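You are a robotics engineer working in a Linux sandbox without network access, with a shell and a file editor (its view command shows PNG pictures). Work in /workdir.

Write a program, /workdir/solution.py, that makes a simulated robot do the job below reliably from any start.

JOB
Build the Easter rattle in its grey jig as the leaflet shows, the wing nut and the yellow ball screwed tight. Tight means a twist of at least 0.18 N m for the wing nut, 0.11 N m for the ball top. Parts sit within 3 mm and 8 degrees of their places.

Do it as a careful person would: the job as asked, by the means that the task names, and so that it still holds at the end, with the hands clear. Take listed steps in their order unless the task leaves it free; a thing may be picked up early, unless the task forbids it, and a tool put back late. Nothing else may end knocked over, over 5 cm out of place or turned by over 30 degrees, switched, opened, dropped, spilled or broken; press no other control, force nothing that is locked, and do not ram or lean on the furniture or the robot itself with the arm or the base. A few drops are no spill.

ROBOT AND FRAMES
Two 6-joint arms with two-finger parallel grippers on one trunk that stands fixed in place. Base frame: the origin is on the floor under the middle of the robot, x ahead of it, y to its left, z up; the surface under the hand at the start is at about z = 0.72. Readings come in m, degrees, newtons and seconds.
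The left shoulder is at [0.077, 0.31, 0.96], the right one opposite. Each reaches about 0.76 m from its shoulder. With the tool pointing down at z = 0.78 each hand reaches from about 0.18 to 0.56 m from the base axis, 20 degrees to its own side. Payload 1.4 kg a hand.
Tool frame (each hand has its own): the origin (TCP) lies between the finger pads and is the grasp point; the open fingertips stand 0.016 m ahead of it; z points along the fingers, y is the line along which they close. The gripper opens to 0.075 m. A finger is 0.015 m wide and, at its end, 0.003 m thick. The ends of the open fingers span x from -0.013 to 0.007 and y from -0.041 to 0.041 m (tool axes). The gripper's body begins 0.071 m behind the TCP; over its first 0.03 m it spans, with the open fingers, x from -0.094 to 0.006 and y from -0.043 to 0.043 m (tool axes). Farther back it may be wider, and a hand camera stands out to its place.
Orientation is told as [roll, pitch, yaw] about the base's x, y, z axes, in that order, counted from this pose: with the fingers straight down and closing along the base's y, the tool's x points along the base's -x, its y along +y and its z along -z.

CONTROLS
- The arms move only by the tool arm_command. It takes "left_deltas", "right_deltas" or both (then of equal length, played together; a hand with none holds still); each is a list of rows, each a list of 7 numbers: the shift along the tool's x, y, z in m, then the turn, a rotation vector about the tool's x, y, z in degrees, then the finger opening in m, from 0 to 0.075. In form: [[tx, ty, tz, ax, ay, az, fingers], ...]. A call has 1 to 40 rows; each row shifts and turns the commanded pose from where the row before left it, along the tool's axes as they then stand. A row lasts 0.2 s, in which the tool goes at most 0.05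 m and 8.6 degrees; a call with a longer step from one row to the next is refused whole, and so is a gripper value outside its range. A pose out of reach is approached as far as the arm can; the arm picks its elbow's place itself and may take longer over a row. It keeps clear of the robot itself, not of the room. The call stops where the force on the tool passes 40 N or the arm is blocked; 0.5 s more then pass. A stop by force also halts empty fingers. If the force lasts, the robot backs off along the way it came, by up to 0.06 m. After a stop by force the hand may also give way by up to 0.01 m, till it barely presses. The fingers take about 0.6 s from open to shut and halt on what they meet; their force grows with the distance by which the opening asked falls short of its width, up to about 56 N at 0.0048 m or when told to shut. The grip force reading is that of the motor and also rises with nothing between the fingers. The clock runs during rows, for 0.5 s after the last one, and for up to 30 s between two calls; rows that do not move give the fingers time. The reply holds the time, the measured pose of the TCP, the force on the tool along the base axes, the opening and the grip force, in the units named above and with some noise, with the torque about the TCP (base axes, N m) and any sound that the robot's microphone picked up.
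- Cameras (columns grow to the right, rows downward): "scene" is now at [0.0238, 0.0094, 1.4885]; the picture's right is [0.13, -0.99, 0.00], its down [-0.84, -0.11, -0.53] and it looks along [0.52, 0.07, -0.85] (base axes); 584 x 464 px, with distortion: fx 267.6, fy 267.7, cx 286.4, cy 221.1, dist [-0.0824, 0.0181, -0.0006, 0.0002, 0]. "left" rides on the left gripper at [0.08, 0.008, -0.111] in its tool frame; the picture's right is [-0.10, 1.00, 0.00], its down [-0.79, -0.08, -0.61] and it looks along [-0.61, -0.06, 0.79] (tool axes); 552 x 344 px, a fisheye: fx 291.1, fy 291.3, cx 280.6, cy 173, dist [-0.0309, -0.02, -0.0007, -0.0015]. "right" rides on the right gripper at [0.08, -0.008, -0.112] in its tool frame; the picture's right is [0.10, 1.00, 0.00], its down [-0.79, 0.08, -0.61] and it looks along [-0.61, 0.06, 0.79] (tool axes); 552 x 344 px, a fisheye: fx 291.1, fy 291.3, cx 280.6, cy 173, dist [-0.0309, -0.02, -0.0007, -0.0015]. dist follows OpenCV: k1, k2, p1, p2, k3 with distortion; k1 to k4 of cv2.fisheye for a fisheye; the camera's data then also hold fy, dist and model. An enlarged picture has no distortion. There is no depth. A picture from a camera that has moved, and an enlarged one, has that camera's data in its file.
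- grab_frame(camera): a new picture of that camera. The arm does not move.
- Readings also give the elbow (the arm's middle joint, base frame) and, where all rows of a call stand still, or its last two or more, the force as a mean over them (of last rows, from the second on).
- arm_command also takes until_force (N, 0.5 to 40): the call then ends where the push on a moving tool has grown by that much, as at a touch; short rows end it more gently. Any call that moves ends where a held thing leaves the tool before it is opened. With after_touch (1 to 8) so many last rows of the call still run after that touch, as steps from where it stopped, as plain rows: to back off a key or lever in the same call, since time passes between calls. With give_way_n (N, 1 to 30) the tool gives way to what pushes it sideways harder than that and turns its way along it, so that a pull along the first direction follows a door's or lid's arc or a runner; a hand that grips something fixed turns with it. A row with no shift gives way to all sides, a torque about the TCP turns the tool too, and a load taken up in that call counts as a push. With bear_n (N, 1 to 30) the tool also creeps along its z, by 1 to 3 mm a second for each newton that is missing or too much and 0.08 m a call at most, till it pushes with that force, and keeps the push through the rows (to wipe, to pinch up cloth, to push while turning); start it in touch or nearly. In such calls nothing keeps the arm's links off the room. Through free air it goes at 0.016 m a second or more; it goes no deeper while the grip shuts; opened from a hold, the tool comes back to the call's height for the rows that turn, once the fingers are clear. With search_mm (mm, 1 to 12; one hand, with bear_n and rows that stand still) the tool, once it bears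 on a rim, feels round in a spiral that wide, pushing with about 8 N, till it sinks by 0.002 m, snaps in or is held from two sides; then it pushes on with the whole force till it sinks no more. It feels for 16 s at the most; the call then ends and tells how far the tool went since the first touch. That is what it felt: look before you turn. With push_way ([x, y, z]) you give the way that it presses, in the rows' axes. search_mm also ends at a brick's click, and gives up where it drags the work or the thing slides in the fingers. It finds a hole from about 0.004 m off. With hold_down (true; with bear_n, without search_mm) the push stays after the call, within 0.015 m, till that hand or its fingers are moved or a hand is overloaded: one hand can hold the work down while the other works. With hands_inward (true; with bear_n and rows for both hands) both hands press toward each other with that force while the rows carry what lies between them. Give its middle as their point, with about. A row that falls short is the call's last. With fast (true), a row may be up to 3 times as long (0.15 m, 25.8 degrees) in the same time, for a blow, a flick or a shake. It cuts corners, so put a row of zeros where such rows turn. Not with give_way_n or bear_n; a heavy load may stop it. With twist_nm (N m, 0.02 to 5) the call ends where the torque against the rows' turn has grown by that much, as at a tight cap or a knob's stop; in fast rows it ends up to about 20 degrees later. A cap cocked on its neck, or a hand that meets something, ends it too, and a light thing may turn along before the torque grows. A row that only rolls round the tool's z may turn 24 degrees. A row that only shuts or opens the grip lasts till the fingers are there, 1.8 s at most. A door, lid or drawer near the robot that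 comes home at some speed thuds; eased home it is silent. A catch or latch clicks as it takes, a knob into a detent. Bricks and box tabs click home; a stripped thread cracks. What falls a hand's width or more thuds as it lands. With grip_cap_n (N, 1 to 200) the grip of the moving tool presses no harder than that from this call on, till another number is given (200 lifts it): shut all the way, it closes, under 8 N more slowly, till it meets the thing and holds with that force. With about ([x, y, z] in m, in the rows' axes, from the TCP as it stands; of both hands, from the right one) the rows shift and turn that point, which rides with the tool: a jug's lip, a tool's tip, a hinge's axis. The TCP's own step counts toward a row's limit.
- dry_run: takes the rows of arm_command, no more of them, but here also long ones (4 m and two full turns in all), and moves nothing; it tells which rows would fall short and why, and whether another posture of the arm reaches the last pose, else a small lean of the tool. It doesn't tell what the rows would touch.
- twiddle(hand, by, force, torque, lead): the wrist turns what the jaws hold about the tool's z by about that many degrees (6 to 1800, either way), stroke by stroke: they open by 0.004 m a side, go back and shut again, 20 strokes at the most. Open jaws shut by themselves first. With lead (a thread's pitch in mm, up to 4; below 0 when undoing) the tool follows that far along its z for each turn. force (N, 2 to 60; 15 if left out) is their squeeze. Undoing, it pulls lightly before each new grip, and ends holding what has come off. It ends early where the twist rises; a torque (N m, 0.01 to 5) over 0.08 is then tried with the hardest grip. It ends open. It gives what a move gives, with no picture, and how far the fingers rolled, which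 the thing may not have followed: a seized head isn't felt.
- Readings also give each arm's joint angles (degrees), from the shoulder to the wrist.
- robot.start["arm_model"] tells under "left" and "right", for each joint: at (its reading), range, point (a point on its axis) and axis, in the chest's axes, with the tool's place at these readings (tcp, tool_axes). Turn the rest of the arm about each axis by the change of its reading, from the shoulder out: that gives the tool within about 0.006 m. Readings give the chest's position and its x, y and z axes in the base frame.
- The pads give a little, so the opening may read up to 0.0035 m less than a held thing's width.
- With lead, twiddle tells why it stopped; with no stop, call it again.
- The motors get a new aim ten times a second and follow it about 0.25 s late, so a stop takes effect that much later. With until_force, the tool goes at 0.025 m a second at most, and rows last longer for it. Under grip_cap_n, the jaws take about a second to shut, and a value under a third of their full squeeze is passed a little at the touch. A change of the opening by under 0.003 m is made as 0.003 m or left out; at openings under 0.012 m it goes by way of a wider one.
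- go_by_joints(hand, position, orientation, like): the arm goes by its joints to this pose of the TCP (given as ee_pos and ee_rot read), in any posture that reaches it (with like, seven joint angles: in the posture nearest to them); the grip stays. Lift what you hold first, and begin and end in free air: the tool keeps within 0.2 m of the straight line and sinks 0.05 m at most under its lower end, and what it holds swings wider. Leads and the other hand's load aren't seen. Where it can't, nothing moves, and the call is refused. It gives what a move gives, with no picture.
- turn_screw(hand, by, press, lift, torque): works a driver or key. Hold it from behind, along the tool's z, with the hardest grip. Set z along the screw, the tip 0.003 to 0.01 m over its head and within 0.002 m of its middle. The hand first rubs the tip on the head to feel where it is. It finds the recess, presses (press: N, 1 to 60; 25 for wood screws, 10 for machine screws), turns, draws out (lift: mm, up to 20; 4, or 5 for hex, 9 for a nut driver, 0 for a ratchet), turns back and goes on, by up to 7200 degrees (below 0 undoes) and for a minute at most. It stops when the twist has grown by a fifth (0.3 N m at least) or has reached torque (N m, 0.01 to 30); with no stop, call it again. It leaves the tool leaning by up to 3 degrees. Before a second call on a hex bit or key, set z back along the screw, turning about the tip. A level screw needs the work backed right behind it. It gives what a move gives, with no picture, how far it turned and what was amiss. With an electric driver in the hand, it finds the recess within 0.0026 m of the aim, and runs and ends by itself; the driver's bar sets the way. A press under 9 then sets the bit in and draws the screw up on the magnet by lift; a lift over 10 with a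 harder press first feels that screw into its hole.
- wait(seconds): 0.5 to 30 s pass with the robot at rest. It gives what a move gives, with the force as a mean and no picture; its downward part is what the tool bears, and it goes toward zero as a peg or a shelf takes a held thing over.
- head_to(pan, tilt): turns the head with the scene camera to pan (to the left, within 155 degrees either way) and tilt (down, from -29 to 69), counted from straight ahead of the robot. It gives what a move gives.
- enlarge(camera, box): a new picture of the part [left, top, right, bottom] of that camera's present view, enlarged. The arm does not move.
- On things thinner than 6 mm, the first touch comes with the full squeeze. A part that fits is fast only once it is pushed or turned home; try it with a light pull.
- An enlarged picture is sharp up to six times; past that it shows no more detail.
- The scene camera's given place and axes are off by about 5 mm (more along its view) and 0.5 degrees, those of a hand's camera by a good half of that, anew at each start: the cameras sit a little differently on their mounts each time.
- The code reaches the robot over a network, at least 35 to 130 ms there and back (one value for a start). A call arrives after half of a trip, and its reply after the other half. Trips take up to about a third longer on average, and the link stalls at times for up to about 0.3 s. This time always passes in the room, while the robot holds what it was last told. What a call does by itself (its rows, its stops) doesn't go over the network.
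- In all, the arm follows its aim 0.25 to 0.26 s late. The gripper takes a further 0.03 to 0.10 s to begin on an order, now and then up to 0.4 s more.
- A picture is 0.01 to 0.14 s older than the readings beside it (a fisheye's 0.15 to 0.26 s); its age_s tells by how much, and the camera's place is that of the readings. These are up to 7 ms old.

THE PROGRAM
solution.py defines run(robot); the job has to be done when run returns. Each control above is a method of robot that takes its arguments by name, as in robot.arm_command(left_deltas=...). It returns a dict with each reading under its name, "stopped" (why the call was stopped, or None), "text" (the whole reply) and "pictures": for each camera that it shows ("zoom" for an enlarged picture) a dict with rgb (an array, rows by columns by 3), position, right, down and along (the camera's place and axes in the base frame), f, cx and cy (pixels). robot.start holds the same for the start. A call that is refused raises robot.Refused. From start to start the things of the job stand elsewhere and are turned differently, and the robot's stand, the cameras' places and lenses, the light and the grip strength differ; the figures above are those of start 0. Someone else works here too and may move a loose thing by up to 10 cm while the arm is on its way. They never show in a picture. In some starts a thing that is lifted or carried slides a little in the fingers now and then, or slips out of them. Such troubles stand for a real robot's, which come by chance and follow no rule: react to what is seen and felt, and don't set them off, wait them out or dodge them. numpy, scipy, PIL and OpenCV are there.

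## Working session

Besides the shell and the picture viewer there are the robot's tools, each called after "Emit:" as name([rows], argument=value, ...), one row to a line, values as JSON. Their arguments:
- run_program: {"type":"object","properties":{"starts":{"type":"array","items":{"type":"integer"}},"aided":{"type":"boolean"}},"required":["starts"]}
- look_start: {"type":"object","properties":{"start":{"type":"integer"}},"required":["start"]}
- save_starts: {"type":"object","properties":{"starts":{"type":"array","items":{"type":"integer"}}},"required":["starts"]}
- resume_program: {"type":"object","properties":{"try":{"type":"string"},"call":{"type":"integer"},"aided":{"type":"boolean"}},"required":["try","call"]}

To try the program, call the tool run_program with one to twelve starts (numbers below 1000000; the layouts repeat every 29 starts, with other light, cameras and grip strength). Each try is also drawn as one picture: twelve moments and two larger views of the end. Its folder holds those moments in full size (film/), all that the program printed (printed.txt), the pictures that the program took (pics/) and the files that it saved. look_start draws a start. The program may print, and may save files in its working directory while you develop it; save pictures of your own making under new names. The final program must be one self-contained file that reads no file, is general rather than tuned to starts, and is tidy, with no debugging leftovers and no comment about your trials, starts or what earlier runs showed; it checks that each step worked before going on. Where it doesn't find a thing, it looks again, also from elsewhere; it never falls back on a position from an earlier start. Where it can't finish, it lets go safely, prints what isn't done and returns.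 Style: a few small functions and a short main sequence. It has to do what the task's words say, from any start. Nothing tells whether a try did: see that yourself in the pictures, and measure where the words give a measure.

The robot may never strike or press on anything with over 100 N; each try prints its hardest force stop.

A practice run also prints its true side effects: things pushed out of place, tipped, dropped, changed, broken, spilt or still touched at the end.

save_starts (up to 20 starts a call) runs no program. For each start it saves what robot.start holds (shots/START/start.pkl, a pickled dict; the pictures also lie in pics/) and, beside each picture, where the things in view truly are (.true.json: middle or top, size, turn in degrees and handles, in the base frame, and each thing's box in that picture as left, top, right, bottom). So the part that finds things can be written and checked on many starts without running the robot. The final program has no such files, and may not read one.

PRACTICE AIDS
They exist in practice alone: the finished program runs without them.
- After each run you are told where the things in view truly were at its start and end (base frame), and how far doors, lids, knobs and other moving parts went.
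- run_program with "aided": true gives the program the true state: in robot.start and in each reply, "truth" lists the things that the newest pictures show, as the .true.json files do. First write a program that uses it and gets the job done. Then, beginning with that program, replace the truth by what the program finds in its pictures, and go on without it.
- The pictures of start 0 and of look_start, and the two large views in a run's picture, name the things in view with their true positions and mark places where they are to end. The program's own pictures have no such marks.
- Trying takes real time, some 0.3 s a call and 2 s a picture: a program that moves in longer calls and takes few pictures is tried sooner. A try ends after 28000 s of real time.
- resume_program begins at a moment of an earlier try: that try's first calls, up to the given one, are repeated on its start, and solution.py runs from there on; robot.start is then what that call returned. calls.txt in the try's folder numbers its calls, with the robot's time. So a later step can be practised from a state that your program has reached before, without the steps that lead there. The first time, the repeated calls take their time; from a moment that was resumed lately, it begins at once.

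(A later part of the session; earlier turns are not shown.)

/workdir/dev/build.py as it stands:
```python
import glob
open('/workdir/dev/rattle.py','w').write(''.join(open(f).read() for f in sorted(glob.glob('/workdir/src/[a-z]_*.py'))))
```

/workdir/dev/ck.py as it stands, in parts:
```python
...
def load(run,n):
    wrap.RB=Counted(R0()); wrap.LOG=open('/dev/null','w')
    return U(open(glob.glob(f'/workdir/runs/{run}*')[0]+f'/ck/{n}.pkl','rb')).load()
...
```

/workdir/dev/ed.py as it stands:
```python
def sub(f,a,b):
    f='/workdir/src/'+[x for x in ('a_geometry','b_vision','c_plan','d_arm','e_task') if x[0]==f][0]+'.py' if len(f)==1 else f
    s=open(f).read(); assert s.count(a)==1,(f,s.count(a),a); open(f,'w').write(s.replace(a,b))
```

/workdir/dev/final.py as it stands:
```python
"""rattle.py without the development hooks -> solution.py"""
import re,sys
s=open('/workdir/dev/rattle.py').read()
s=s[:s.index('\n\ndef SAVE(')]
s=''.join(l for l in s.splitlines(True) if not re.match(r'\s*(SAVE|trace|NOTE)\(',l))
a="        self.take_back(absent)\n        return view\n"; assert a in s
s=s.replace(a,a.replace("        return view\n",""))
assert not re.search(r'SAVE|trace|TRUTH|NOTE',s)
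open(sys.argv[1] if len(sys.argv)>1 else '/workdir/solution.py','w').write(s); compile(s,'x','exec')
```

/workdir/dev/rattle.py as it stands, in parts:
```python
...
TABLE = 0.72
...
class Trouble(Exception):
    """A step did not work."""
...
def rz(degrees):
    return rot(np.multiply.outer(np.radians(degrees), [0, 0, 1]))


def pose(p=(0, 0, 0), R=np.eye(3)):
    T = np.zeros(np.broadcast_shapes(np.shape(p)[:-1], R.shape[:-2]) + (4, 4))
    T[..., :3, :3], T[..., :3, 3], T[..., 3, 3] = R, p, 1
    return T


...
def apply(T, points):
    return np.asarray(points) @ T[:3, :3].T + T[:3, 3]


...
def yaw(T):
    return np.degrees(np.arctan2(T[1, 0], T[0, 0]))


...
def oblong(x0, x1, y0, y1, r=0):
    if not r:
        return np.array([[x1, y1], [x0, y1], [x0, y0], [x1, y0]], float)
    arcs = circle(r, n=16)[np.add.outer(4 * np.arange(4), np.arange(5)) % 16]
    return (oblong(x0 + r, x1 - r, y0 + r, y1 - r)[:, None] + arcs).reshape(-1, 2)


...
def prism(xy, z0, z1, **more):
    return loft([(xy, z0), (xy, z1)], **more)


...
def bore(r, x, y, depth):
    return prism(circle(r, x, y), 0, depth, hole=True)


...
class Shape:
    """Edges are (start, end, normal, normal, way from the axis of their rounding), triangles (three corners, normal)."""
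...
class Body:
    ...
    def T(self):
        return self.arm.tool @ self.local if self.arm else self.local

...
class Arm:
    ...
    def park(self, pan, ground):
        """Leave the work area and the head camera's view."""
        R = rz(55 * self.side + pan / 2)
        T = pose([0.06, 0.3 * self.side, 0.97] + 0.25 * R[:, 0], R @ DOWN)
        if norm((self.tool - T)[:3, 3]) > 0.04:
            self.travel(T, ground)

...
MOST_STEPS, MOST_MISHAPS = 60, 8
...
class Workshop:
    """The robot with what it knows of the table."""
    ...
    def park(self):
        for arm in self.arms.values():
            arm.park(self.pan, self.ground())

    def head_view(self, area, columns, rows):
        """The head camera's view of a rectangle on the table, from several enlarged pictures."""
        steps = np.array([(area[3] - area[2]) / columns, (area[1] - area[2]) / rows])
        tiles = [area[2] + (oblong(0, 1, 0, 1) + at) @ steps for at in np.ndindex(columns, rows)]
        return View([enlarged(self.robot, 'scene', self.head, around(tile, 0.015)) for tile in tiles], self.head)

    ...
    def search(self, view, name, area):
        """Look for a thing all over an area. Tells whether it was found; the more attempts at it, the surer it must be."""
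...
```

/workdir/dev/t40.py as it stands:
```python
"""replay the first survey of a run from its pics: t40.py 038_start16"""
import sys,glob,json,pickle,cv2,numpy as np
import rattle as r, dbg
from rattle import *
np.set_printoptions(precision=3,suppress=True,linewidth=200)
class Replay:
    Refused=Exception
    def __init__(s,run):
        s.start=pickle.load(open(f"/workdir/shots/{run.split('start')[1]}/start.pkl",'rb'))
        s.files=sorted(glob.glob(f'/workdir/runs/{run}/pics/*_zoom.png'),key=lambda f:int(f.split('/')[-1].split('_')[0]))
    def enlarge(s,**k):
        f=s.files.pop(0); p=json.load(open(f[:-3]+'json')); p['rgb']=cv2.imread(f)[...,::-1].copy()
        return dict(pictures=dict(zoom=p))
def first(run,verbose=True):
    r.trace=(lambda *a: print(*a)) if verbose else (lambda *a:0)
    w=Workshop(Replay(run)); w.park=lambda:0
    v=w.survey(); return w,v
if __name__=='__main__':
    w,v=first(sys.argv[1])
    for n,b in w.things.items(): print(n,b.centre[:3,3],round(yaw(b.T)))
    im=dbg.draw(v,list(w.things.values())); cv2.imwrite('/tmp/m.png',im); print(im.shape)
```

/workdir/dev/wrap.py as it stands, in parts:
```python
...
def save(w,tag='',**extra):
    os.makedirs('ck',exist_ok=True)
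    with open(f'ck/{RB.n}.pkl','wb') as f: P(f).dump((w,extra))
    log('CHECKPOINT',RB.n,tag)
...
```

View /tmp/m.png

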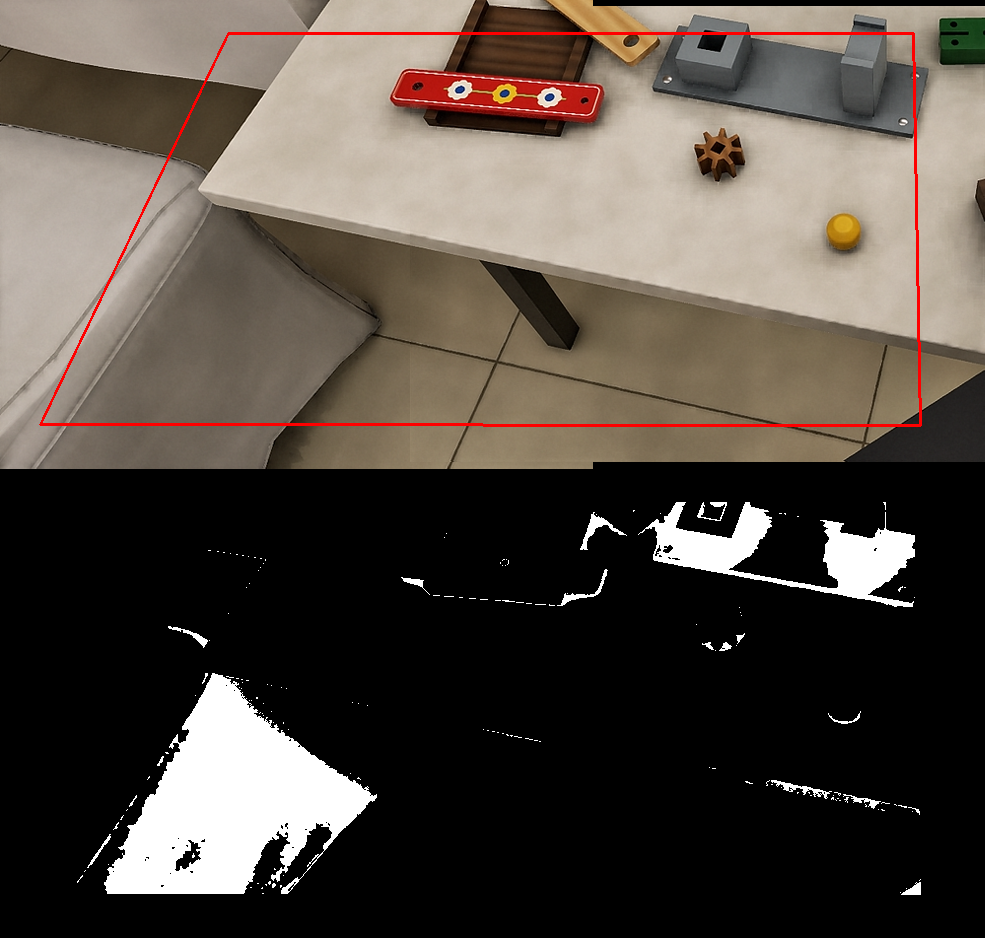

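```bash
cd /workdir/dev; export PYTHONPATH=.:$PYTHONPATH OMP_NUM_THREADS=1 OPENBLAS_NUM_THREADS=1; cat > t91.py <<'E'
import glob,json,pickle,numpy as np
rows=[]
for d in glob.glob('/workdir/shots/*'):
    try:
        t=json.load(open(d+'/pics/000_scene.true.json')); c=json.load(open(d+'/pics/000_scene.json'))
    except Exception as e: continue
    j=[x for x in t['things'] if 'jig' in x['name'] and 'rattle' in x['name']]
    if not j: 
        print(d,[x['name'] for x in t['things']]); continue
    a=c['along']; pan=np.degrees(np.arctan2(a[1],a[0])); p=np.array(j[0]['centre'][:2])
    u=np.array([np.cos(np.radians(pan)),np.sin(np.radians(pan))]); v=np.array([-u[1],u[0]])
    q=p-[0.55,0]
    rows.append((int(d.split('/')[-1])%29,int(d.split('/')[-1]),round(pan),p.tolist(),j[0]['yaw'],'old',round(q@u,2),round(q@v,2),'pan',round(p@u,2),round(p@v,2)))
for r in sorted(rows): print(*r)
E
python t91.py; grep -n "def enlarged" -A22 ../src/*.py | cut -c1-190; grep -n "WORK_AREA" ../src/*.py | cut -c1-200; grep -n "def oblong" -A4 ../src/*.py; grep -n "def park" -A25 ../src/d_arm.py; awk 'length>130{print FILENAME": "FNR": "length}' ../solution.py; sed -n 205,216p ../solution.py
```

```text
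/workdir/shots/3 ['rattle handle', 'plain cheek', 'cog wheel', 'slotted end block', 'wooden reed', 'painted cheek', 'wing nut', 'ball top', 'rooster body', 'axle block', 'cart wheel', 'cart wheel', 'rattle parts block', 'linchpin', 'wheel parts block', 'linchpin']
/workdir/shots/924 ['rattle handle', 'plain cheek', 'cog wheel', 'slotted end block', 'wooden reed', 'painted cheek', 'wing nut', 'ball top', 'rooster body', 'axle block', 'cart wheel', 'cart wheel', 'cheek rest', 'linchpin', 'wheel parts block', 'linchpin']
/workdir/shots/23 ['rattle handle', 'plain cheek', 'cog wheel', 'slotted end block', 'wooden reed', 'painted cheek', 'wing nut', 'ball top', 'rattle parts block', 'cheek rest', 'cart wheel', 'rooster body', 'cart wheel']
/workdir/shots/8 ['rattle handle', 'plain cheek', 'cog wheel', 'slotted end block', 'wooden reed', 'painted cheek', 'wing nut', 'ball top', 'rattle parts block', 'cheek rest']
/workdir/shots/5 ['rattle handle', 'plain cheek', 'cog wheel', 'slotted end block', 'wooden reed', 'painted cheek', 'wing nut', 'ball top', 'rattle parts block', 'cheek rest']
/workdir/shots/17 ['rattle handle', 'plain cheek', 'cog wheel', 'slotted end block', 'wooden reed', 'painted cheek', 'wing nut', 'ball top', 'cheek rest', 'rattle parts block']
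/workdir/shots/26 ['rattle handle', 'plain cheek', 'cog wheel', 'slotted end block', 'wooden reed', 'painted cheek', 'wing nut', 'ball top', 'rattle parts block', 'cart wheel', 'rooster body']
/workdir/shots/27 ['rattle handle', 'plain cheek', 'cog wheel', 'slotted end block', 'wooden reed', 'painted cheek', 'wing nut', 'ball top', 'rattle parts block', 'cheek rest']
/workdir/shots/21 ['rattle handle', 'plain cheek', 'cog wheel', 'slotted end block', 'wooden reed', 'painted cheek', 'wing nut', 'ball top', 'cheek rest', 'rooster body', 'axle block', 'cart wheel', 'cart wheel', 'rattle parts block', 'linchpin', 'wheel parts block']
/workdir/shots/9 ['rattle handle', 'plain cheek', 'cog wheel', 'slotted end block', 'wooden reed', 'painted cheek', 'wing nut', 'ball top', 'rattle parts block', 'cheek rest']
/workdir/shots/840 ['rattle handle', 'plain cheek', 'cog wheel', 'slotted end block', 'wooden reed', 'painted cheek', 'wing nut', 'ball top', 'rattle parts block', 'cheek rest', 'cart wheel', 'rooster body']
/workdir/shots/2 ['rattle handle', 'plain cheek', 'cog wheel', 'slotted end block', 'wooden reed', 'painted cheek', 'wing nut', 'ball top', 'rattle parts block', 'cheek rest']
/workdir/shots/11 ['rattle handle', 'plain cheek', 'cog wheel', 'slotted end block', 'wooden reed', 'painted cheek', 'wing nut', 'ball top', 'rattle parts block', 'rooster body']
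/workdir/shots/25 ['rattle handle', 'plain cheek', 'cog wheel', 'slotted end block', 'wooden reed', 'painted cheek', 'wing nut', 'ball top', 'rooster body', 'axle block', 'cart wheel', 'cart wheel', 'linchpin', 'wheel parts block', 'linchpin', 'drawbar grip']
/workdir/shots/13 ['rattle handle', 'plain cheek', 'cog wheel', 'slotted end block', 'wooden reed', 'painted cheek', 'wing nut', 'ball top', 'rattle parts block', 'cart wheel', 'rooster body']
/workdir/shots/6 ['rattle handle', 'plain cheek', 'cog wheel', 'slotted end block', 'wooden reed', 'painted cheek', 'wing nut', 'ball top', 'cheek rest', 'rattle parts block']
/workdir/shots/14 ['rattle handle', 'plain cheek', 'cog wheel', 'slotted end block', 'wooden reed', 'painted cheek', 'wing nut', 'ball top', 'rooster body', 'axle block', 'cart wheel', 'cart wheel', 'rattle parts block', 'linchpin', 'wheel parts block', 'linchpin']
/workdir/shots/19 ['rattle handle', 'plain cheek', 'cog wheel', 'slotted end block', 'wooden reed', 'painted cheek', 'wing nut', 'ball top', 'rattle parts block', 'cheek rest', 'rooster body', 'cart wheel']
/workdir/shots/24 ['rattle handle', 'plain cheek', 'cog wheel', 'slotted end block', 'wooden reed', 'painted cheek', 'wing nut', 'ball top', 'cheek rest', 'rattle parts block']
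/workdir/shots/7 ['rattle handle', 'plain cheek', 'cog wheel', 'slotted end block', 'wooden reed', 'painted cheek', 'wing nut', 'ball top', 'rattle parts block', 'cheek rest']
/workdir/shots/0 ['rattle handle', 'plain cheek', 'cog wheel', 'slotted end block', 'wooden reed', 'painted cheek', 'wing nut', 'ball top', 'cheek rest', 'rattle parts block']
/workdir/shots/22 ['rattle handle', 'plain cheek', 'cog wheel', 'slotted end block', 'wooden reed', 'painted cheek', 'wing nut', 'ball top', 'rooster body', 'rattle parts block', 'cheek rest', 'cart wheel', 'cart wheel', 'axle block']
/workdir/shots/20 ['rattle handle', 'plain cheek', 'cog wheel', 'slotted end block', 'wooden reed', 'painted cheek', 'wing nut', 'ball top', 'rattle parts block', 'cheek rest']
/workdir/shots/10 ['rattle handle', 'plain cheek', 'cog wheel', 'slotted end block', 'wooden reed', 'painted cheek', 'wing nut', 'ball top', 'cheek rest', 'rattle parts block', 'cart wheel']
/workdir/shots/18 ['rattle handle', 'plain cheek', 'cog wheel', 'slotted end block', 'wooden reed', 'painted cheek', 'wing nut', 'ball top', 'rattle parts block', 'cheek rest']
/workdir/shots/15 ['rattle handle', 'plain cheek', 'cog wheel', 'slotted end block', 'wooden reed', 'painted cheek', 'wing nut', 'ball top', 'rattle parts block', 'cheek rest', 'cart wheel', 'rooster body', 'cart wheel']
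/workdir/shots/749 ['rattle handle', 'plain cheek', 'cog wheel', 'slotted end block', 'wooden reed', 'painted cheek', 'wing nut', 'ball top', 'rattle parts block', 'cheek rest', 'cart wheel']
/workdir/shots/503 ['rattle handle', 'plain cheek', 'cog wheel', 'slotted end block', 'wooden reed', 'painted cheek', 'wing nut', 'ball top', 'rattle parts block', 'cheek rest', 'cart wheel']
/workdir/shots/1840 ['rattle handle', 'plain cheek', 'cog wheel', 'slotted end block', 'wooden reed', 'painted cheek', 'wing nut', 'ball top', 'rattle parts block', 'cart wheel', 'rooster body']
/workdir/shots/12 ['rattle handle', 'plain cheek', 'cog wheel', 'slotted end block', 'wooden reed', 'painted cheek', 'wing nut', 'ball top', 'rattle parts block']
/workdir/shots/16 ['rattle handle', 'plain cheek', 'cog wheel', 'slotted end block', 'wooden reed', 'painted cheek', 'wing nut', 'ball top', 'rattle parts block', 'cheek rest']
/workdir/shots/4 ['rattle handle', 'plain cheek', 'cog wheel', 'slotted end block', 'wooden reed', 'painted cheek', 'wing nut', 'ball top', 'rattle parts block', 'cheek rest']
/workdir/shots/1 ['rattle handle', 'plain cheek', 'cog wheel', 'slotted end block', 'wooden reed', 'painted cheek', 'wing nut', 'ball top', 'rooster body', 'axle block', 'cart wheel', 'cart wheel', 'linchpin', 'linchpin', 'wheel parts block', 'cheek rest']
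/workdir/shots/28 ['rattle handle', 'plain cheek', 'cog wheel', 'slotted end block', 'wooden reed', 'painted cheek', 'wing nut', 'ball top', 'rattle parts block', 'cheek rest', 'cart wheel', 'rooster body']
../src/d_arm.py:19:def enlarged(robot, name, camera, points):
../src/d_arm.py-20-    """An enlarged picture of the part of a camera's view that holds these points."""
../src/d_arm.py-21-    lens, P = camera.lens, apply(inv(camera.T), points)
../src/d_arm.py-22-    off_axis = np.arctan2(norm(P[:, :2], axis=1), P[:, 2])[:, None]
../src/d_arm.py-23-    r = off_axis if lens['model'] == 'fisheye' else np.tan(off_axis.clip(0, 1))
../src/d_arm.py-24-    uv = lens['f'] * unit(P[:, :2]) * r * (1 + lens['dist'][0] * r ** 2 + lens['dist'][1] * r ** 4) + (lens['cx'], lens['cy'])
../src/d_arm.py-25-    size = np.array(lens['rgb'].shape[1::-1])
../src/d_arm.py-26-    lo = uv.min(0).clip(0, size - 60)
../src/d_arm.py-27-    hi = uv.max(0).clip(lo + 60, size)
../src/d_arm.py-28-    return robot.enlarge(camera=name, box=[int(v) for v in (*lo, *hi)])['pictures']['zoom']
../src/d_arm.py-29-
../src/d_arm.py-30-
../src/d_arm.py-31-def rows_along(aim, poses, opening, stride=0.04):
../src/d_arm.py-32-    """Rows, rounded as the robot rounds them, that lead from the aim through the poses; and the aim at their end."""
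../src/d_arm.py-33-    rows = []
../src/d_arm.py-34-    for T in poses:
../src/d_arm.py-35-        d = twist(inv(aim) @ T)
../src/d_arm.py-36-        count = max(int(np.ceil(max(norm(d[:3]) / stride, np.degrees(norm(d[3:])) / 8.2))), 1)
../src/d_arm.py-37-        for left in range(count, 0, -1):
../src/d_arm.py-38-            d = twist(inv(aim) @ T) / left
../src/d_arm.py-39-            shift, turn = d[:3].round(4), np.degrees(d[3:]).round(2)
../src/d_arm.py-40-            rows.append([*shift.tolist(), *turn.tolist(), opening])
../src/d_arm.py-41-            aim = aim @ pose(shift, rot(np.radians(turn)))
../src/c_plan.py:5:WORK_AREA = np.c_[oblong(-0.46, 0.58, -0.25, 0.2), np.zeros(4)]  # in the jig's frame
../src/e_task.py:150:        area = apply(self.things['jig'].T, WORK_AREA)
../src/a_geometry.py:110:def oblong(x0, x1, y0, y1, r=0):
../src/a_geometry.py-111-    if not r:
../src/a_geometry.py-112-        return np.array([[x1, y1], [x0, y1], [x0, y0], [x1, y0]], float)
../src/a_geometry.py-113-    arcs = circle(r, n=16)[np.add.outer(4 * np.arange(4), np.arange(5)) % 16]
../src/a_geometry.py-114-    return (oblong(x0 + r, x1 - r, y0 + r, y1 - r)[:, None] + arcs).reshape(-1, 2)
229:    def park(self, pan, ground):
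230-        """Leave the work area and the head camera's view."""
231-        R = rz(55 * self.side + pan / 2)
232-        T = pose([0.06, 0.3 * self.side, 0.97] + 0.25 * R[:, 0], R @ DOWN)
233-        if norm((self.tool - T)[:3, 3]) > 0.04:
234-            self.travel(T, ground)
235-
236-    def view(self, points):
237-        """The hand camera's view of some points. A high force reading tells that a joint may still be sliding."""
238-        if norm(self.reply[self.name + '_ft_force']) > 5:
239-            self.send([])
240-        picture = enlarged(self.robot, self.name, self.camera, points)
241-        self.note(camera_pose(picture) @ inv(self.mount))
242-        return View([picture], self.camera)
../solution.py: 214: 136
        rack=Shape(prism(oblong(-110, 110, -45, 45), 0, 30)),
        rest=Shape(prism(rails, -75, 75, R=FACING)),
        handle=Shape(prism(square(22, 3.15), 0, 72, rounding=1), prism(circle(7.5), 72, 80.3),
                     loft([(square(10.05), 80.3), (square(10.05), 104.3), (square(8.1), 105.4)]),
                     turned([(4.5, 105.4), (4.5, 113.4), (3.45, 114.4)]), turned([(2.9, 114.4), (2.9, 124), (2, 125.5)])),
        plain=Shape(cheek, bore(7.9, 0, 0, 8), turned([(2.93, 8), (2.93, 52.8), (2, 54.1)], 164, 0, 16),
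                    *[turned([(2.96, 8), (2.96, 21), (1.85, 22.2)], 132, y, 16) for y in (-11.6, 11.6)]),
        cog=Shape(prism(np.vstack([tooth @ R[:2, :2].T for R in rz(np.arange(22.5, 360, 45))]), 0, 24),
                  prism(square(10.5), 0, 24, hole=True)),
        block=Shape(prism(slotted, 0, 25.5, rounding=0.3), *[bore(3.65, x, y, 25.5) for x, y in ((132, 11.6), (132, -11.6), (164, 0))]),
        reed=Shape(prism(oblong(-65, 65, -1.5, 1.5), 0, 24, rounding=0.15)),
        painted=Shape(cheek, bore(4.95, 0, 0, 8), bore(3.6, 164, 0, 8), *[decal(circle(4.55, x), 8) for x in (42, 86, 130)],
```

```bash
cd /workdir/dev; export PYTHONPATH=.:$PYTHONPATH OMP_NUM_THREADS=1 OPENBLAS_NUM_THREADS=1; cat solution_wrapper.py | head -30; python - <<'E'
from ed import sub
sub('e','''    def search_rest(self, view):''','''    def search_jig(self):
        """Look for the jig straight ahead, then toward where the head faces and to both sides. Tells whether it was found."""
        for distance, bearing in ((0.55, 0), (0.62, self.pan / 2), (0.62, self.pan), (0.55, self.pan / 2), (0.6, 30), (0.6, -30)):
            middle = pose(rz(bearing) @ [distance, 0, TABLE], rz(self.pan - 90))
            area = apply(middle, np.c_[oblong(-0.35, 0.35, -0.2, 0.2), np.zeros(4)])
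            if self.search(self.head_view(area, 2, 1), 'jig', area):
                return True
        return False

    def search_rest(self, view):''')
sub('e','''        if 'jig' not in self.things:
            area = apply(pose([0.55, 0, TABLE], rz(self.pan - 90)), np.c_[oblong(-0.35, 0.35, -0.2, 0.2), np.zeros(4)])
            if not self.search(self.head_view(area, 2, 1), 'jig', area):
                raise Trouble('the jig was not found')
''','''        if 'jig' not in self.things and not self.search_jig():
            raise Trouble('the jig was not found')
''')
sub('e','''            troubled, mishaps = True, mishaps + 1
''','''            troubled, mishaps = True, mishaps + 1
            if mishaps > MOST_MISHAPS:
                break
''')
sub('a','''        block=Shape(prism(slotted, 0, 25.5, rounding=0.3), *[bore(''','''        block=Shape(prism(slotted, 0, 25.5, rounding=0.3),
                    *[bore(''')
E
python build.py
cat > ../solution.py <<'E'
import sys
sys.path.insert(0, '/workdir/dev')
import numpy as np
import rattle as r
from rattle import *
def run(robot):
    open('/workdir/dev/rattle.py').read()
    r.trace = lambda *a: print(a[2].round(3) if hasattr(a[2], 'round') else a[2], end=' ') if a[0] == 'search' else None
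    w = Workshop(robot); w.park(); print('pan', w.pan)
    for distance, bearing in ((0.55, 0), (0.62, w.pan / 2), (0.62, w.pan), (0.6, 30), (0.6, -30)):
        middle = pose(rz(bearing) @ [distance, 0, TABLE], rz(w.pan - 90))
        area = apply(middle, np.c_[oblong(-0.35, 0.35, -0.2, 0.2), np.zeros(4)])
        ok = w.search(w.head_view(area, 2, 1), 'jig', area)
        print(bearing, (w.things['jig'].T[:2, 3].round(3), round(yaw(w.things['jig'].T))) if ok else '-')
        w.things.pop('jig', None)
E
rm -rf ../runs/056_*/pics
```

```text
import sys
sys.path.insert(0,'/workdir/dev')
from wrap import *
def run(robot): main(robot, most=4)
```

Emit:
run_program(starts=[1840,3,25,21,26], aided=true)

```text
start 1840: the program ran to its end; ended at 18 s after 16 calls; force stops 0; side effects: none; picture: runs/059_start1840/film.png
truly, at the start (base frame, m): rattle handle middle [0.295, -0.379, 0.789], turned -107.0 degrees; plain cheek middle [0.721, -0.124, 0.761], turned 14.0 degrees; cog wheel middle [0.493, -0.161, 0.732], turned -151.0 degrees; slotted end block middle [0.477, -0.433, 0.733], turned -122.0 degrees; wooden reed middle [0.278, -0.473, 0.753], turned -107.0 degrees; painted cheek middle [0.664, -0.012, 0.738], turned -129.0 degrees; wing nut middle [0.527, -0.35, 0.727], turned 104.0 degrees; ball top middle [0.362, -0.216, 0.734], turned 89.0 degrees; rattle parts block middle [0.259, -0.431, 0.735], turned -107.0 degrees; cart wheel middle [0.205, -0.658, 0.769], turned -135.0 degrees; rooster body middle [0.065, -0.623, 0.746], turned -135.0 degrees
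truly, at the end (base frame, m): rattle handle middle [0.295, -0.379, 0.789], turned -107.0 degrees; plain cheek middle [0.721, -0.124, 0.761], turned 14.0 degrees; cog wheel middle [0.493, -0.161, 0.732], turned -151.0 degrees; slotted end block middle [0.477, -0.433, 0.733], turned -122.0 degrees; wooden reed middle [0.278, -0.473, 0.753], turned -107.0 degrees; painted cheek middle [0.664, -0.012, 0.738], turned -129.0 degrees; wing nut middle [0.527, -0.35, 0.727], turned 104.0 degrees; ball top middle [0.362, -0.216, 0.734], turned 89.0 degrees; cart wheel middle [0.205, -0.658, 0.769], turned -135.0 degrees; rooster body middle [0.065, -0.623, 0.746], turned -135.0 degrees; cart wheel middle [0.159, -0.704, 0.769], turned -135.0 degrees; rattle parts block middle [0.259, -0.431, 0.735], turned -107.0 degrees; linchpin middle [0.117, -0.746, 0.746], turned -135.0 degrees; wheel parts block middle [0.124, -0.739, 0.731], turned -135.0 degrees; axle block middle [-0.035, -0.728, 0.741], turned -135.0 degrees; rooster cart leaflet middle [0.247, -0.925, 0.853], turned -135.0 degrees
pan -32.7
0.001 0 -
0.044 -16.35 (array([ 0.598, -0.213]), -135)
0.054 -32.7 (array([ 0.597, -0.213]), -135)
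0.0 30 -
0.055 -30 (array([ 0.597, -0.212]), -135)

start 3: the program ran to its end; ended at 16 s after 16 calls; force stops 0; side effects: none; picture: runs/059_start3/film.png
truly, at the start (base frame, m): rattle handle middle [0.478, -0.137, 0.789], turned -98.0 degrees; plain cheek middle [0.608, 0.489, 0.756], turned -5.0 degrees; cog wheel middle [0.452, -0.032, 0.732], turned 155.0 degrees; slotted end block middle [0.576, -0.135, 0.733], turned -135.0 degrees; wooden reed middle [0.474, -0.233, 0.753], turned -98.0 degrees; painted cheek middle [0.464, 0.487, 0.738], turned -105.0 degrees; wing nut middle [0.399, 0.284, 0.727], turned -45.0 degrees; ball top middle [0.433, 0.074, 0.734], turned 53.0 degrees; rooster body middle [0.487, -0.495, 0.746], turned -90.0 degrees; axle block middle [0.49, -0.64, 0.741], turned -90.0 degrees; cart wheel middle [0.61, -0.485, 0.769], turned -90.0 degrees; cart wheel middle [0.61, -0.42, 0.769], turned -90.0 degrees; rattle parts block middle [0.449, -0.194, 0.735], turned -98.0 degrees; linchpin middle [0.61, -0.545, 0.746], turned -90.0 degrees; wheel parts block middle [0.61, -0.535, 0.731], turned -90.0 degrees; linchpin middle [0.61, -0.595, 0.746], turned -90.0 degrees
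truly, at the end (base frame, m): rattle handle middle [0.478, -0.137, 0.789], turned -98.0 degrees; plain cheek middle [0.608, 0.489, 0.756], turned -5.0 degrees; cog wheel middle [0.452, -0.032, 0.732], turned 155.0 degrees; slotted end block middle [0.576, -0.135, 0.733], turned -135.0 degrees; wooden reed middle [0.474, -0.233, 0.753], turned -98.0 degrees; painted cheek middle [0.464, 0.487, 0.738], turned -105.0 degrees; wing nut middle [0.399, 0.284, 0.727], turned -45.0 degrees; ball top middle [0.433, 0.074, 0.734], turned 53.0 degrees; rooster body middle [0.487, -0.495, 0.746], turned -90.0 degrees; axle block middle [0.49, -0.64, 0.741], turned -90.0 degrees; cheek rest middle [0.507, 0.476, 0.727], turned -105.0 degrees
pan 2.4
0.053 0 (array([0.579, 0.166]), -90)
0.062 1.2 (array([0.578, 0.166]), -91)
0.065 2.4 (array([0.578, 0.166]), -90)
0.062 30 (array([0.577, 0.166]), -90)
0.01 -30 -

start 25: the program ran to its end; ended at 18 s after 16 calls; force stops 0; side effects: none; picture: runs/059_start25/film.png
truly, at the start (base frame, m): rattle handle middle [0.471, -0.002, 0.789], turned -78.0 degrees; plain cheek middle [0.548, 0.393, 0.753], turned -147.0 degrees; cog wheel middle [0.398, 0.308, 0.732], turned -104.0 degrees; slotted end block middle [0.658, -0.05, 0.733], turned 100.0 degrees; wooden reed middle [0.5, -0.093, 0.753], turned -78.0 degrees; painted cheek middle [0.438, 0.506, 0.738], turned -104.0 degrees; wing nut middle [0.495, 0.261, 0.727], turned 180.0 degrees; ball top middle [0.596, -0.036, 0.734], turned -129.0 degrees; rooster body middle [0.487, -0.445, 0.746], turned -90.0 degrees; axle block middle [0.49, -0.59, 0.741], turned -90.0 degrees; cart wheel middle [0.61, -0.435, 0.769], turned -90.0 degrees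; cart wheel middle [0.61, -0.37, 0.769], turned -90.0 degrees; linchpin middle [0.61, -0.495, 0.746], turned -90.0 degrees; wheel parts block middle [0.61, -0.485, 0.731], turned -90.0 degrees; linchpin middle [0.61, -0.545, 0.746], turned -90.0 degrees; drawbar grip middle [0.61, -0.595, 0.755], turned -90.0 degrees
truly, at the end (base frame, m): rattle handle middle [0.471, -0.002, 0.789], turned -78.0 degrees; plain cheek middle [0.548, 0.393, 0.753], turned -147.0 degrees; cog wheel middle [0.398, 0.308, 0.732], turned -104.0 degrees; slotted end block middle [0.658, -0.05, 0.733], turned 100.0 degrees; wooden reed middle [0.5, -0.093, 0.753], turned -78.0 degrees; painted cheek middle [0.438, 0.506, 0.738], turned -104.0 degrees; wing nut middle [0.495, 0.261, 0.727], turned 180.0 degrees; ball top middle [0.596, -0.036, 0.734], turned -129.0 degrees; rooster body middle [0.487, -0.445, 0.746], turned -90.0 degrees; axle block middle [0.49, -0.59, 0.741], turned -90.0 degrees; cheek rest middle [0.482, 0.495, 0.727], turned -104.0 degrees; cart wheel middle [0.61, -0.435, 0.769], turned -90.0 degrees; linchpin middle [0.61, -0.495, 0.746], turned -90.0 degrees; linchpin middle [0.61, -0.545, 0.746], turned -90.0 degrees
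pan 9.0
0.035 0 (array([0.564, 0.22 ]), -90)
0.059 4.5 (array([0.563, 0.22 ]), -90)
0.058 9.0 (array([0.563, 0.22 ]), -90)
0.061 30 (array([0.563, 0.22 ]), -90)
0.003 -30 -

start 21: the program ran to its end; ended at 17 s after 16 calls; force stops 0; side effects: none; picture: runs/059_start21/film.png
truly, at the start (base frame, m): rattle handle middle [0.484, -0.199, 0.789], turned -88.0 degrees; plain cheek middle [0.507, 0.389, 0.754], turned 29.0 degrees; cog wheel middle [0.404, 0.086, 0.732], turned 170.0 degrees; slotted end block middle [0.35, 0.226, 0.733], turned 94.0 degrees; wooden reed middle [0.498, -0.294, 0.753], turned -88.0 degrees; painted cheek middle [0.374, 0.415, 0.738], turned -115.0 degrees; wing nut middle [0.476, 0.25, 0.727], turned -122.0 degrees; ball top middle [0.55, -0.11, 0.734], turned -9.0 degrees; cheek rest middle [0.415, 0.396, 0.727], turned -115.0 degrees; rooster body middle [0.437, -0.545, 0.746], turned -90.0 degrees; axle block middle [0.44, -0.69, 0.741], turned -90.0 degrees; cart wheel middle [0.56, -0.47, 0.769], turned -90.0 degrees; cart wheel middle [0.56, -0.535, 0.769], turned -90.0 degrees; rattle parts block middle [0.467, -0.26, 0.735], turned -88.0 degrees; linchpin middle [0.56, -0.595, 0.746], turned -90.0 degrees; wheel parts block middle [0.56, -0.585, 0.731], turned -90.0 degrees
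truly, at the end (base frame, m): rattle handle middle [0.484, -0.199, 0.789], turned -88.0 degrees; plain cheek middle [0.507, 0.389, 0.754], turned 29.0 degrees; cog wheel middle [0.404, 0.086, 0.732], turned 170.0 degrees; slotted end block middle [0.35, 0.226, 0.733], turned 94.0 degrees; wooden reed middle [0.498, -0.294, 0.753], turned -88.0 degrees; painted cheek middle [0.374, 0.415, 0.738], turned -115.0 degrees; wing nut middle [0.476, 0.25, 0.727], turned -122.0 degrees; ball top middle [0.55, -0.11, 0.734], turned -9.0 degrees; rooster body middle [0.437, -0.545, 0.746], turned -90.0 degrees; cheek rest middle [0.415, 0.396, 0.727], turned -115.0 degrees; axle block middle [0.44, -0.69, 0.741], turned -90.0 degrees; cart wheel middle [0.56, -0.535, 0.769], turned -90.0 degrees; cart wheel middle [0.56, -0.47, 0.769], turned -90.0 degrees; linchpin middle [0.56, -0.595, 0.746], turned -90.0 degrees; rattle parts block middle [0.467, -0.26, 0.735], turned -88.0 degrees; wheel parts block middle [0.56, -0.585, 0.731], turned -90.0 degrees
pan 8.0
0.053 0 (array([0.52 , 0.121]), -90)
0.065 4.0 (array([0.52 , 0.121]), -90)
0.065 8.0 (array([0.519, 0.122]), -90)
0.059 30 (array([0.519, 0.122]), -90)
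0.048 -30 (array([0.52 , 0.122]), -90)

start 26: the program ran to its end; ended at 19 s after 16 calls; force stops 0; side effects: none; picture: runs/059_start26/film.png
truly, at the start (base frame, m): rattle handle middle [0.557, -0.108, 0.789], turned -92.0 degrees; plain cheek middle [0.33, 0.395, 0.747], turned -87.0 degrees; cog wheel middle [0.344, 0.141, 0.732], turned -177.0 degrees; slotted end block middle [0.414, 0.186, 0.733], turned 88.0 degrees; wooden reed middle [0.564, -0.204, 0.753], turned -92.0 degrees; painted cheek middle [0.504, 0.479, 0.738], turned -115.0 degrees; wing nut middle [0.41, 0.348, 0.727], turned -165.0 degrees; ball top middle [0.632, 0.16, 0.734], turned -29.0 degrees; rattle parts block middle [0.535, -0.168, 0.735], turned -92.0 degrees; cart wheel middle [0.56, -0.37, 0.769], turned -90.0 degrees; rooster body middle [0.437, -0.445, 0.746], turned -90.0 degrees
truly, at the end (base frame, m): rattle handle middle [0.557, -0.108, 0.789], turned -92.0 degrees; plain cheek middle [0.33, 0.395, 0.747], turned -87.0 degrees; cog wheel middle [0.344, 0.141, 0.732], turned -177.0 degrees; slotted end block middle [0.414, 0.186, 0.733], turned 88.0 degrees; wooden reed middle [0.564, -0.204, 0.753], turned -92.0 degrees; painted cheek middle [0.504, 0.479, 0.738], turned -115.0 degrees; wing nut middle [0.41, 0.348, 0.727], turned -165.0 degrees; ball top middle [0.632, 0.16, 0.734], turned -29.0 degrees; rooster body middle [0.437, -0.445, 0.746], turned -90.0 degrees; axle block middle [0.44, -0.59, 0.741], turned -90.0 degrees; cart wheel middle [0.56, -0.435, 0.769], turned -90.0 degrees; linchpin middle [0.56, -0.495, 0.746], turned -90.0 degrees; linchpin middle [0.56, -0.545, 0.746], turned -90.0 degrees; cart wheel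 middle [0.56, -0.37, 0.769], turned -90.0 degrees; drawbar grip middle [0.56, -0.595, 0.755], turned -90.0 degrees; wheel parts block middle [0.56, -0.485, 0.731], turned -90.0 degrees
pan 11.4
0.035 0 (array([0.518, 0.22 ]), -90)
0.058 5.7 (array([0.518, 0.22 ]), -90)
0.059 11.4 (array([0.517, 0.22 ]), -90)
0.06 30 (array([0.517, 0.22 ]), -90)
0.003 -30 -
```

```bash
cd /workdir/dev; export PYTHONPATH=.:$PYTHONPATH OMP_NUM_THREADS=1 OPENBLAS_NUM_THREADS=1; python - <<'E'
from ed import sub
sub('e','''        """Look for the jig straight ahead, then toward where the head faces and to both sides. Tells whether it was found."""
        for distance, bearing in ((0.55, 0), (0.62, self.pan / 2), (0.62, self.pan), (0.55, self.pan / 2), (0.6, 30), (0.6, -30)):
            middle = pose(rz(bearing) @ [distance, 0, TABLE], rz(self.pan - 90))
''','''        """Look for the jig where the head faces, then to both sides and nearer by. Tells whether it was found."""
        for distance, aside in itertools.product((0.62, 0.54), (0, 20, -20)):
            middle = pose(rz(self.pan + aside) @ [distance, 0, TABLE], rz(self.pan - 90))
''')
sub('e',"self.head_view(area, 2, 1), 'jig', area):","self.head_view(area, 2, 1), 'jig', area, least=0.22):")
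sub('e',"def search(self, view, name, area):","def search(self, view, name, area, least=0.12):")
sub('e',"score > min(0.12 + 0.02","score > min(least + 0.02")
E
python build.py; python final.py; diff final_v057.py ../solution.py; cp ../solution.py final_v060.py; cp -r ../src ../src_v060
cat > t92.py <<'E'
# smoke test of the final file: the third pair of enlargements of run 059 is the first pair that it asks for
import sys; sys.path.insert(0,'/workdir')
from t40 import Replay
import solution as s
for n in (1840,3,25):
    rb=Replay(f'059_start{n}'); rb.files=rb.files[4:]
    w=s.Workshop(rb); print(n,w.search_jig(),w.things['jig'].T[:3,3].round(3))
E
python t92.py
python - <<'E'
from PIL import Image
import glob
fs=sorted(glob.glob('/workdir/runs/057_start2082/pics/*_zoom.png'),key=lambda f:int(f.split('/')[-1].split('_')[0]))[-8:]
ims=[Image.open(f) for f in fs]
m=Image.new('RGB',(4*500,2*400))
for k,i in enumerate(ims): m.paste(i.resize((500,400)),(k//2*500,(1-k%2)*400))
m.save('/tmp/m.png')
E
```

```text
214c214,215
<         block=Shape(prism(slotted, 0, 25.5, rounding=0.3), *[bore(3.65, x, y, 25.5) for x, y in ((132, 11.6), (132, -11.6), (164, 0))]),
---
>         block=Shape(prism(slotted, 0, 25.5, rounding=0.3),
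>                     *[bore(3.65, x, y, 25.5) for x, y in ((132, 11.6), (132, -11.6), (164, 0))]),
1259c1260
<     def search(self, view, name, area):
---
>     def search(self, view, name, area, least=0.12):
1271c1272
<         return score > min(0.12 + 0.02 * len(self.tried.get(name, ())), 0.24) and self.try_poses(view, name, *best)
---
>         return score > min(least + 0.02 * len(self.tried.get(name, ())), 0.24) and self.try_poses(view, name, *best)
1279a1281,1289
>     def search_jig(self):
>         """Look for the jig where the head faces, then to both sides and nearer by. Tells whether it was found."""
>         for distance, aside in itertools.product((0.62, 0.54), (0, 20, -20)):
>             middle = pose(rz(self.pan + aside) @ [distance, 0, TABLE], rz(self.pan - 90))
>             area = apply(middle, np.c_[oblong(-0.35, 0.35, -0.2, 0.2), np.zeros(4)])
>             if self.search(self.head_view(area, 2, 1), 'jig', area, least=0.22):
>                 return True
>         return False
> 
1289,1292c1299,1300
<         if 'jig' not in self.things:
<             area = apply(pose([0.55, 0, TABLE], rz(self.pan - 90)), np.c_[oblong(-0.35, 0.35, -0.2, 0.2), np.zeros(4)])
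<             if not self.search(self.head_view(area, 2, 1), 'jig', area):
<                 raise Trouble('the jig was not found')
---
>         if 'jig' not in self.things and not self.search_jig():
>             raise Trouble('the jig was not found')
1822a1831,1832
>             if mishaps > MOST_MISHAPS:
>                 break
1840 True [ 0.598 -0.213  0.719]
3 True [0.579 0.166 0.719]
25 True [0.564 0.22  0.718]
```

View /tmp/m.png

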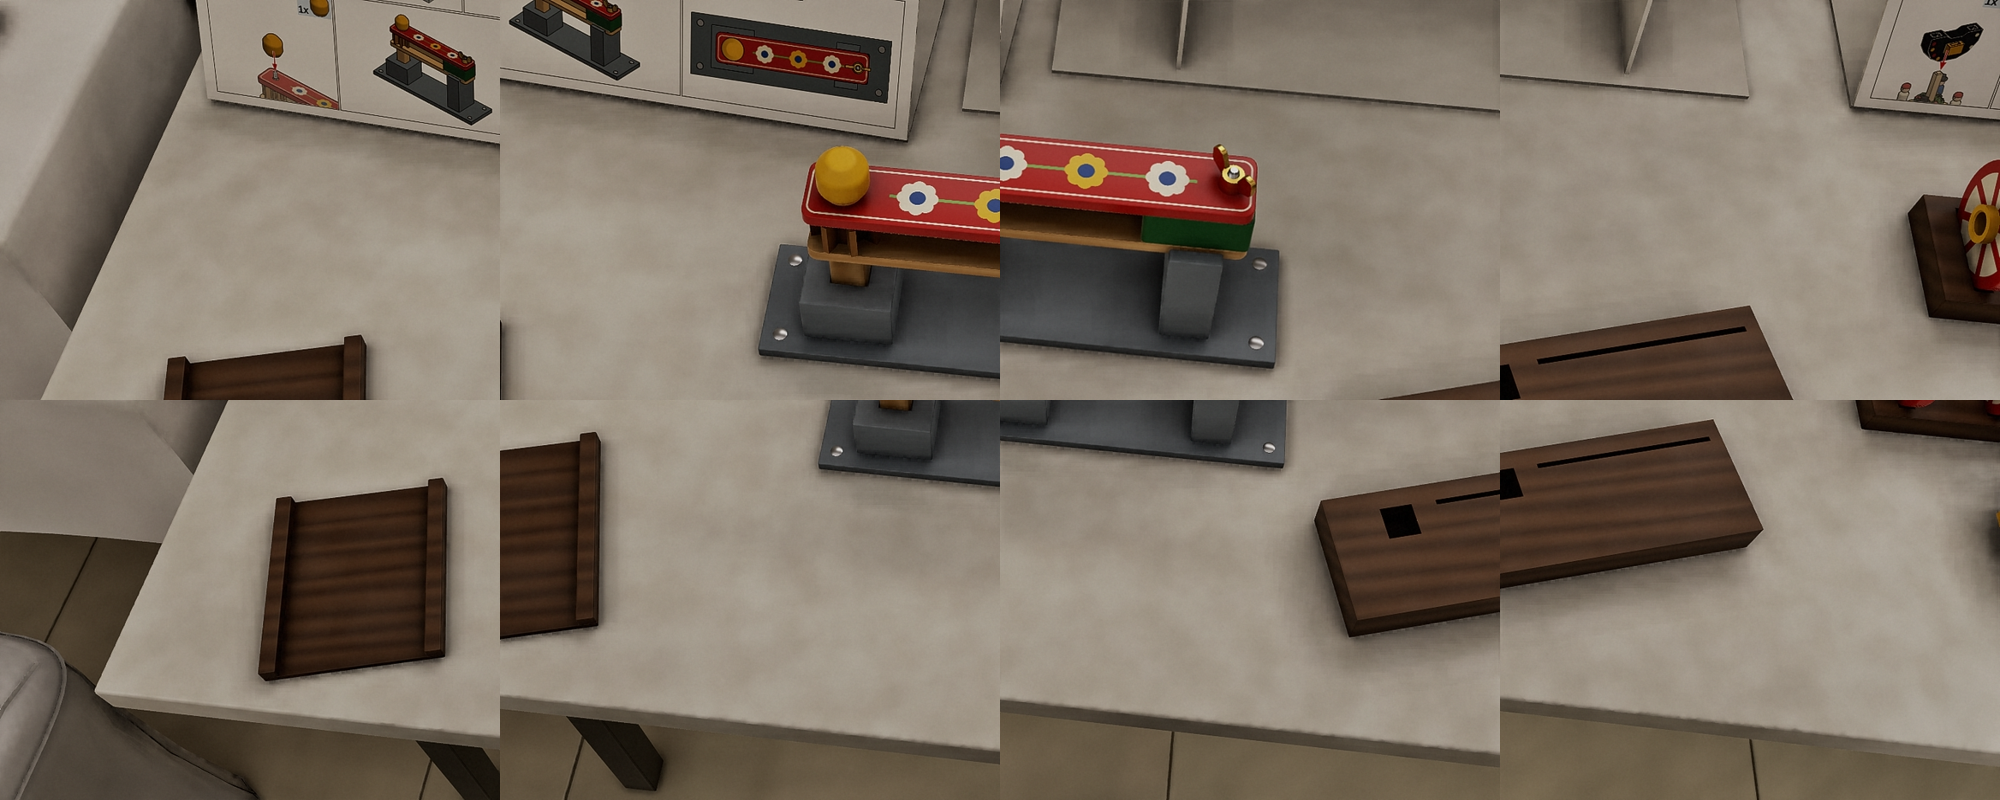

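```bash
cd /workdir; for d in runs/057_*; do [ $d != runs/057_start2082 ] && rm -rf $d/pics; done; du -sh /workdir; ls runs | sed 's/.*start//' | sort -n | tail -2; python -m pyflakes solution.py 2>&1 | head -5; grep -nE "open\(|trace|SAVE|TRUTH|NOTE|truth" solution.py | head
```

```text
1.2G	/workdir
2082
2114
python3.13: No module named pyflakes
```

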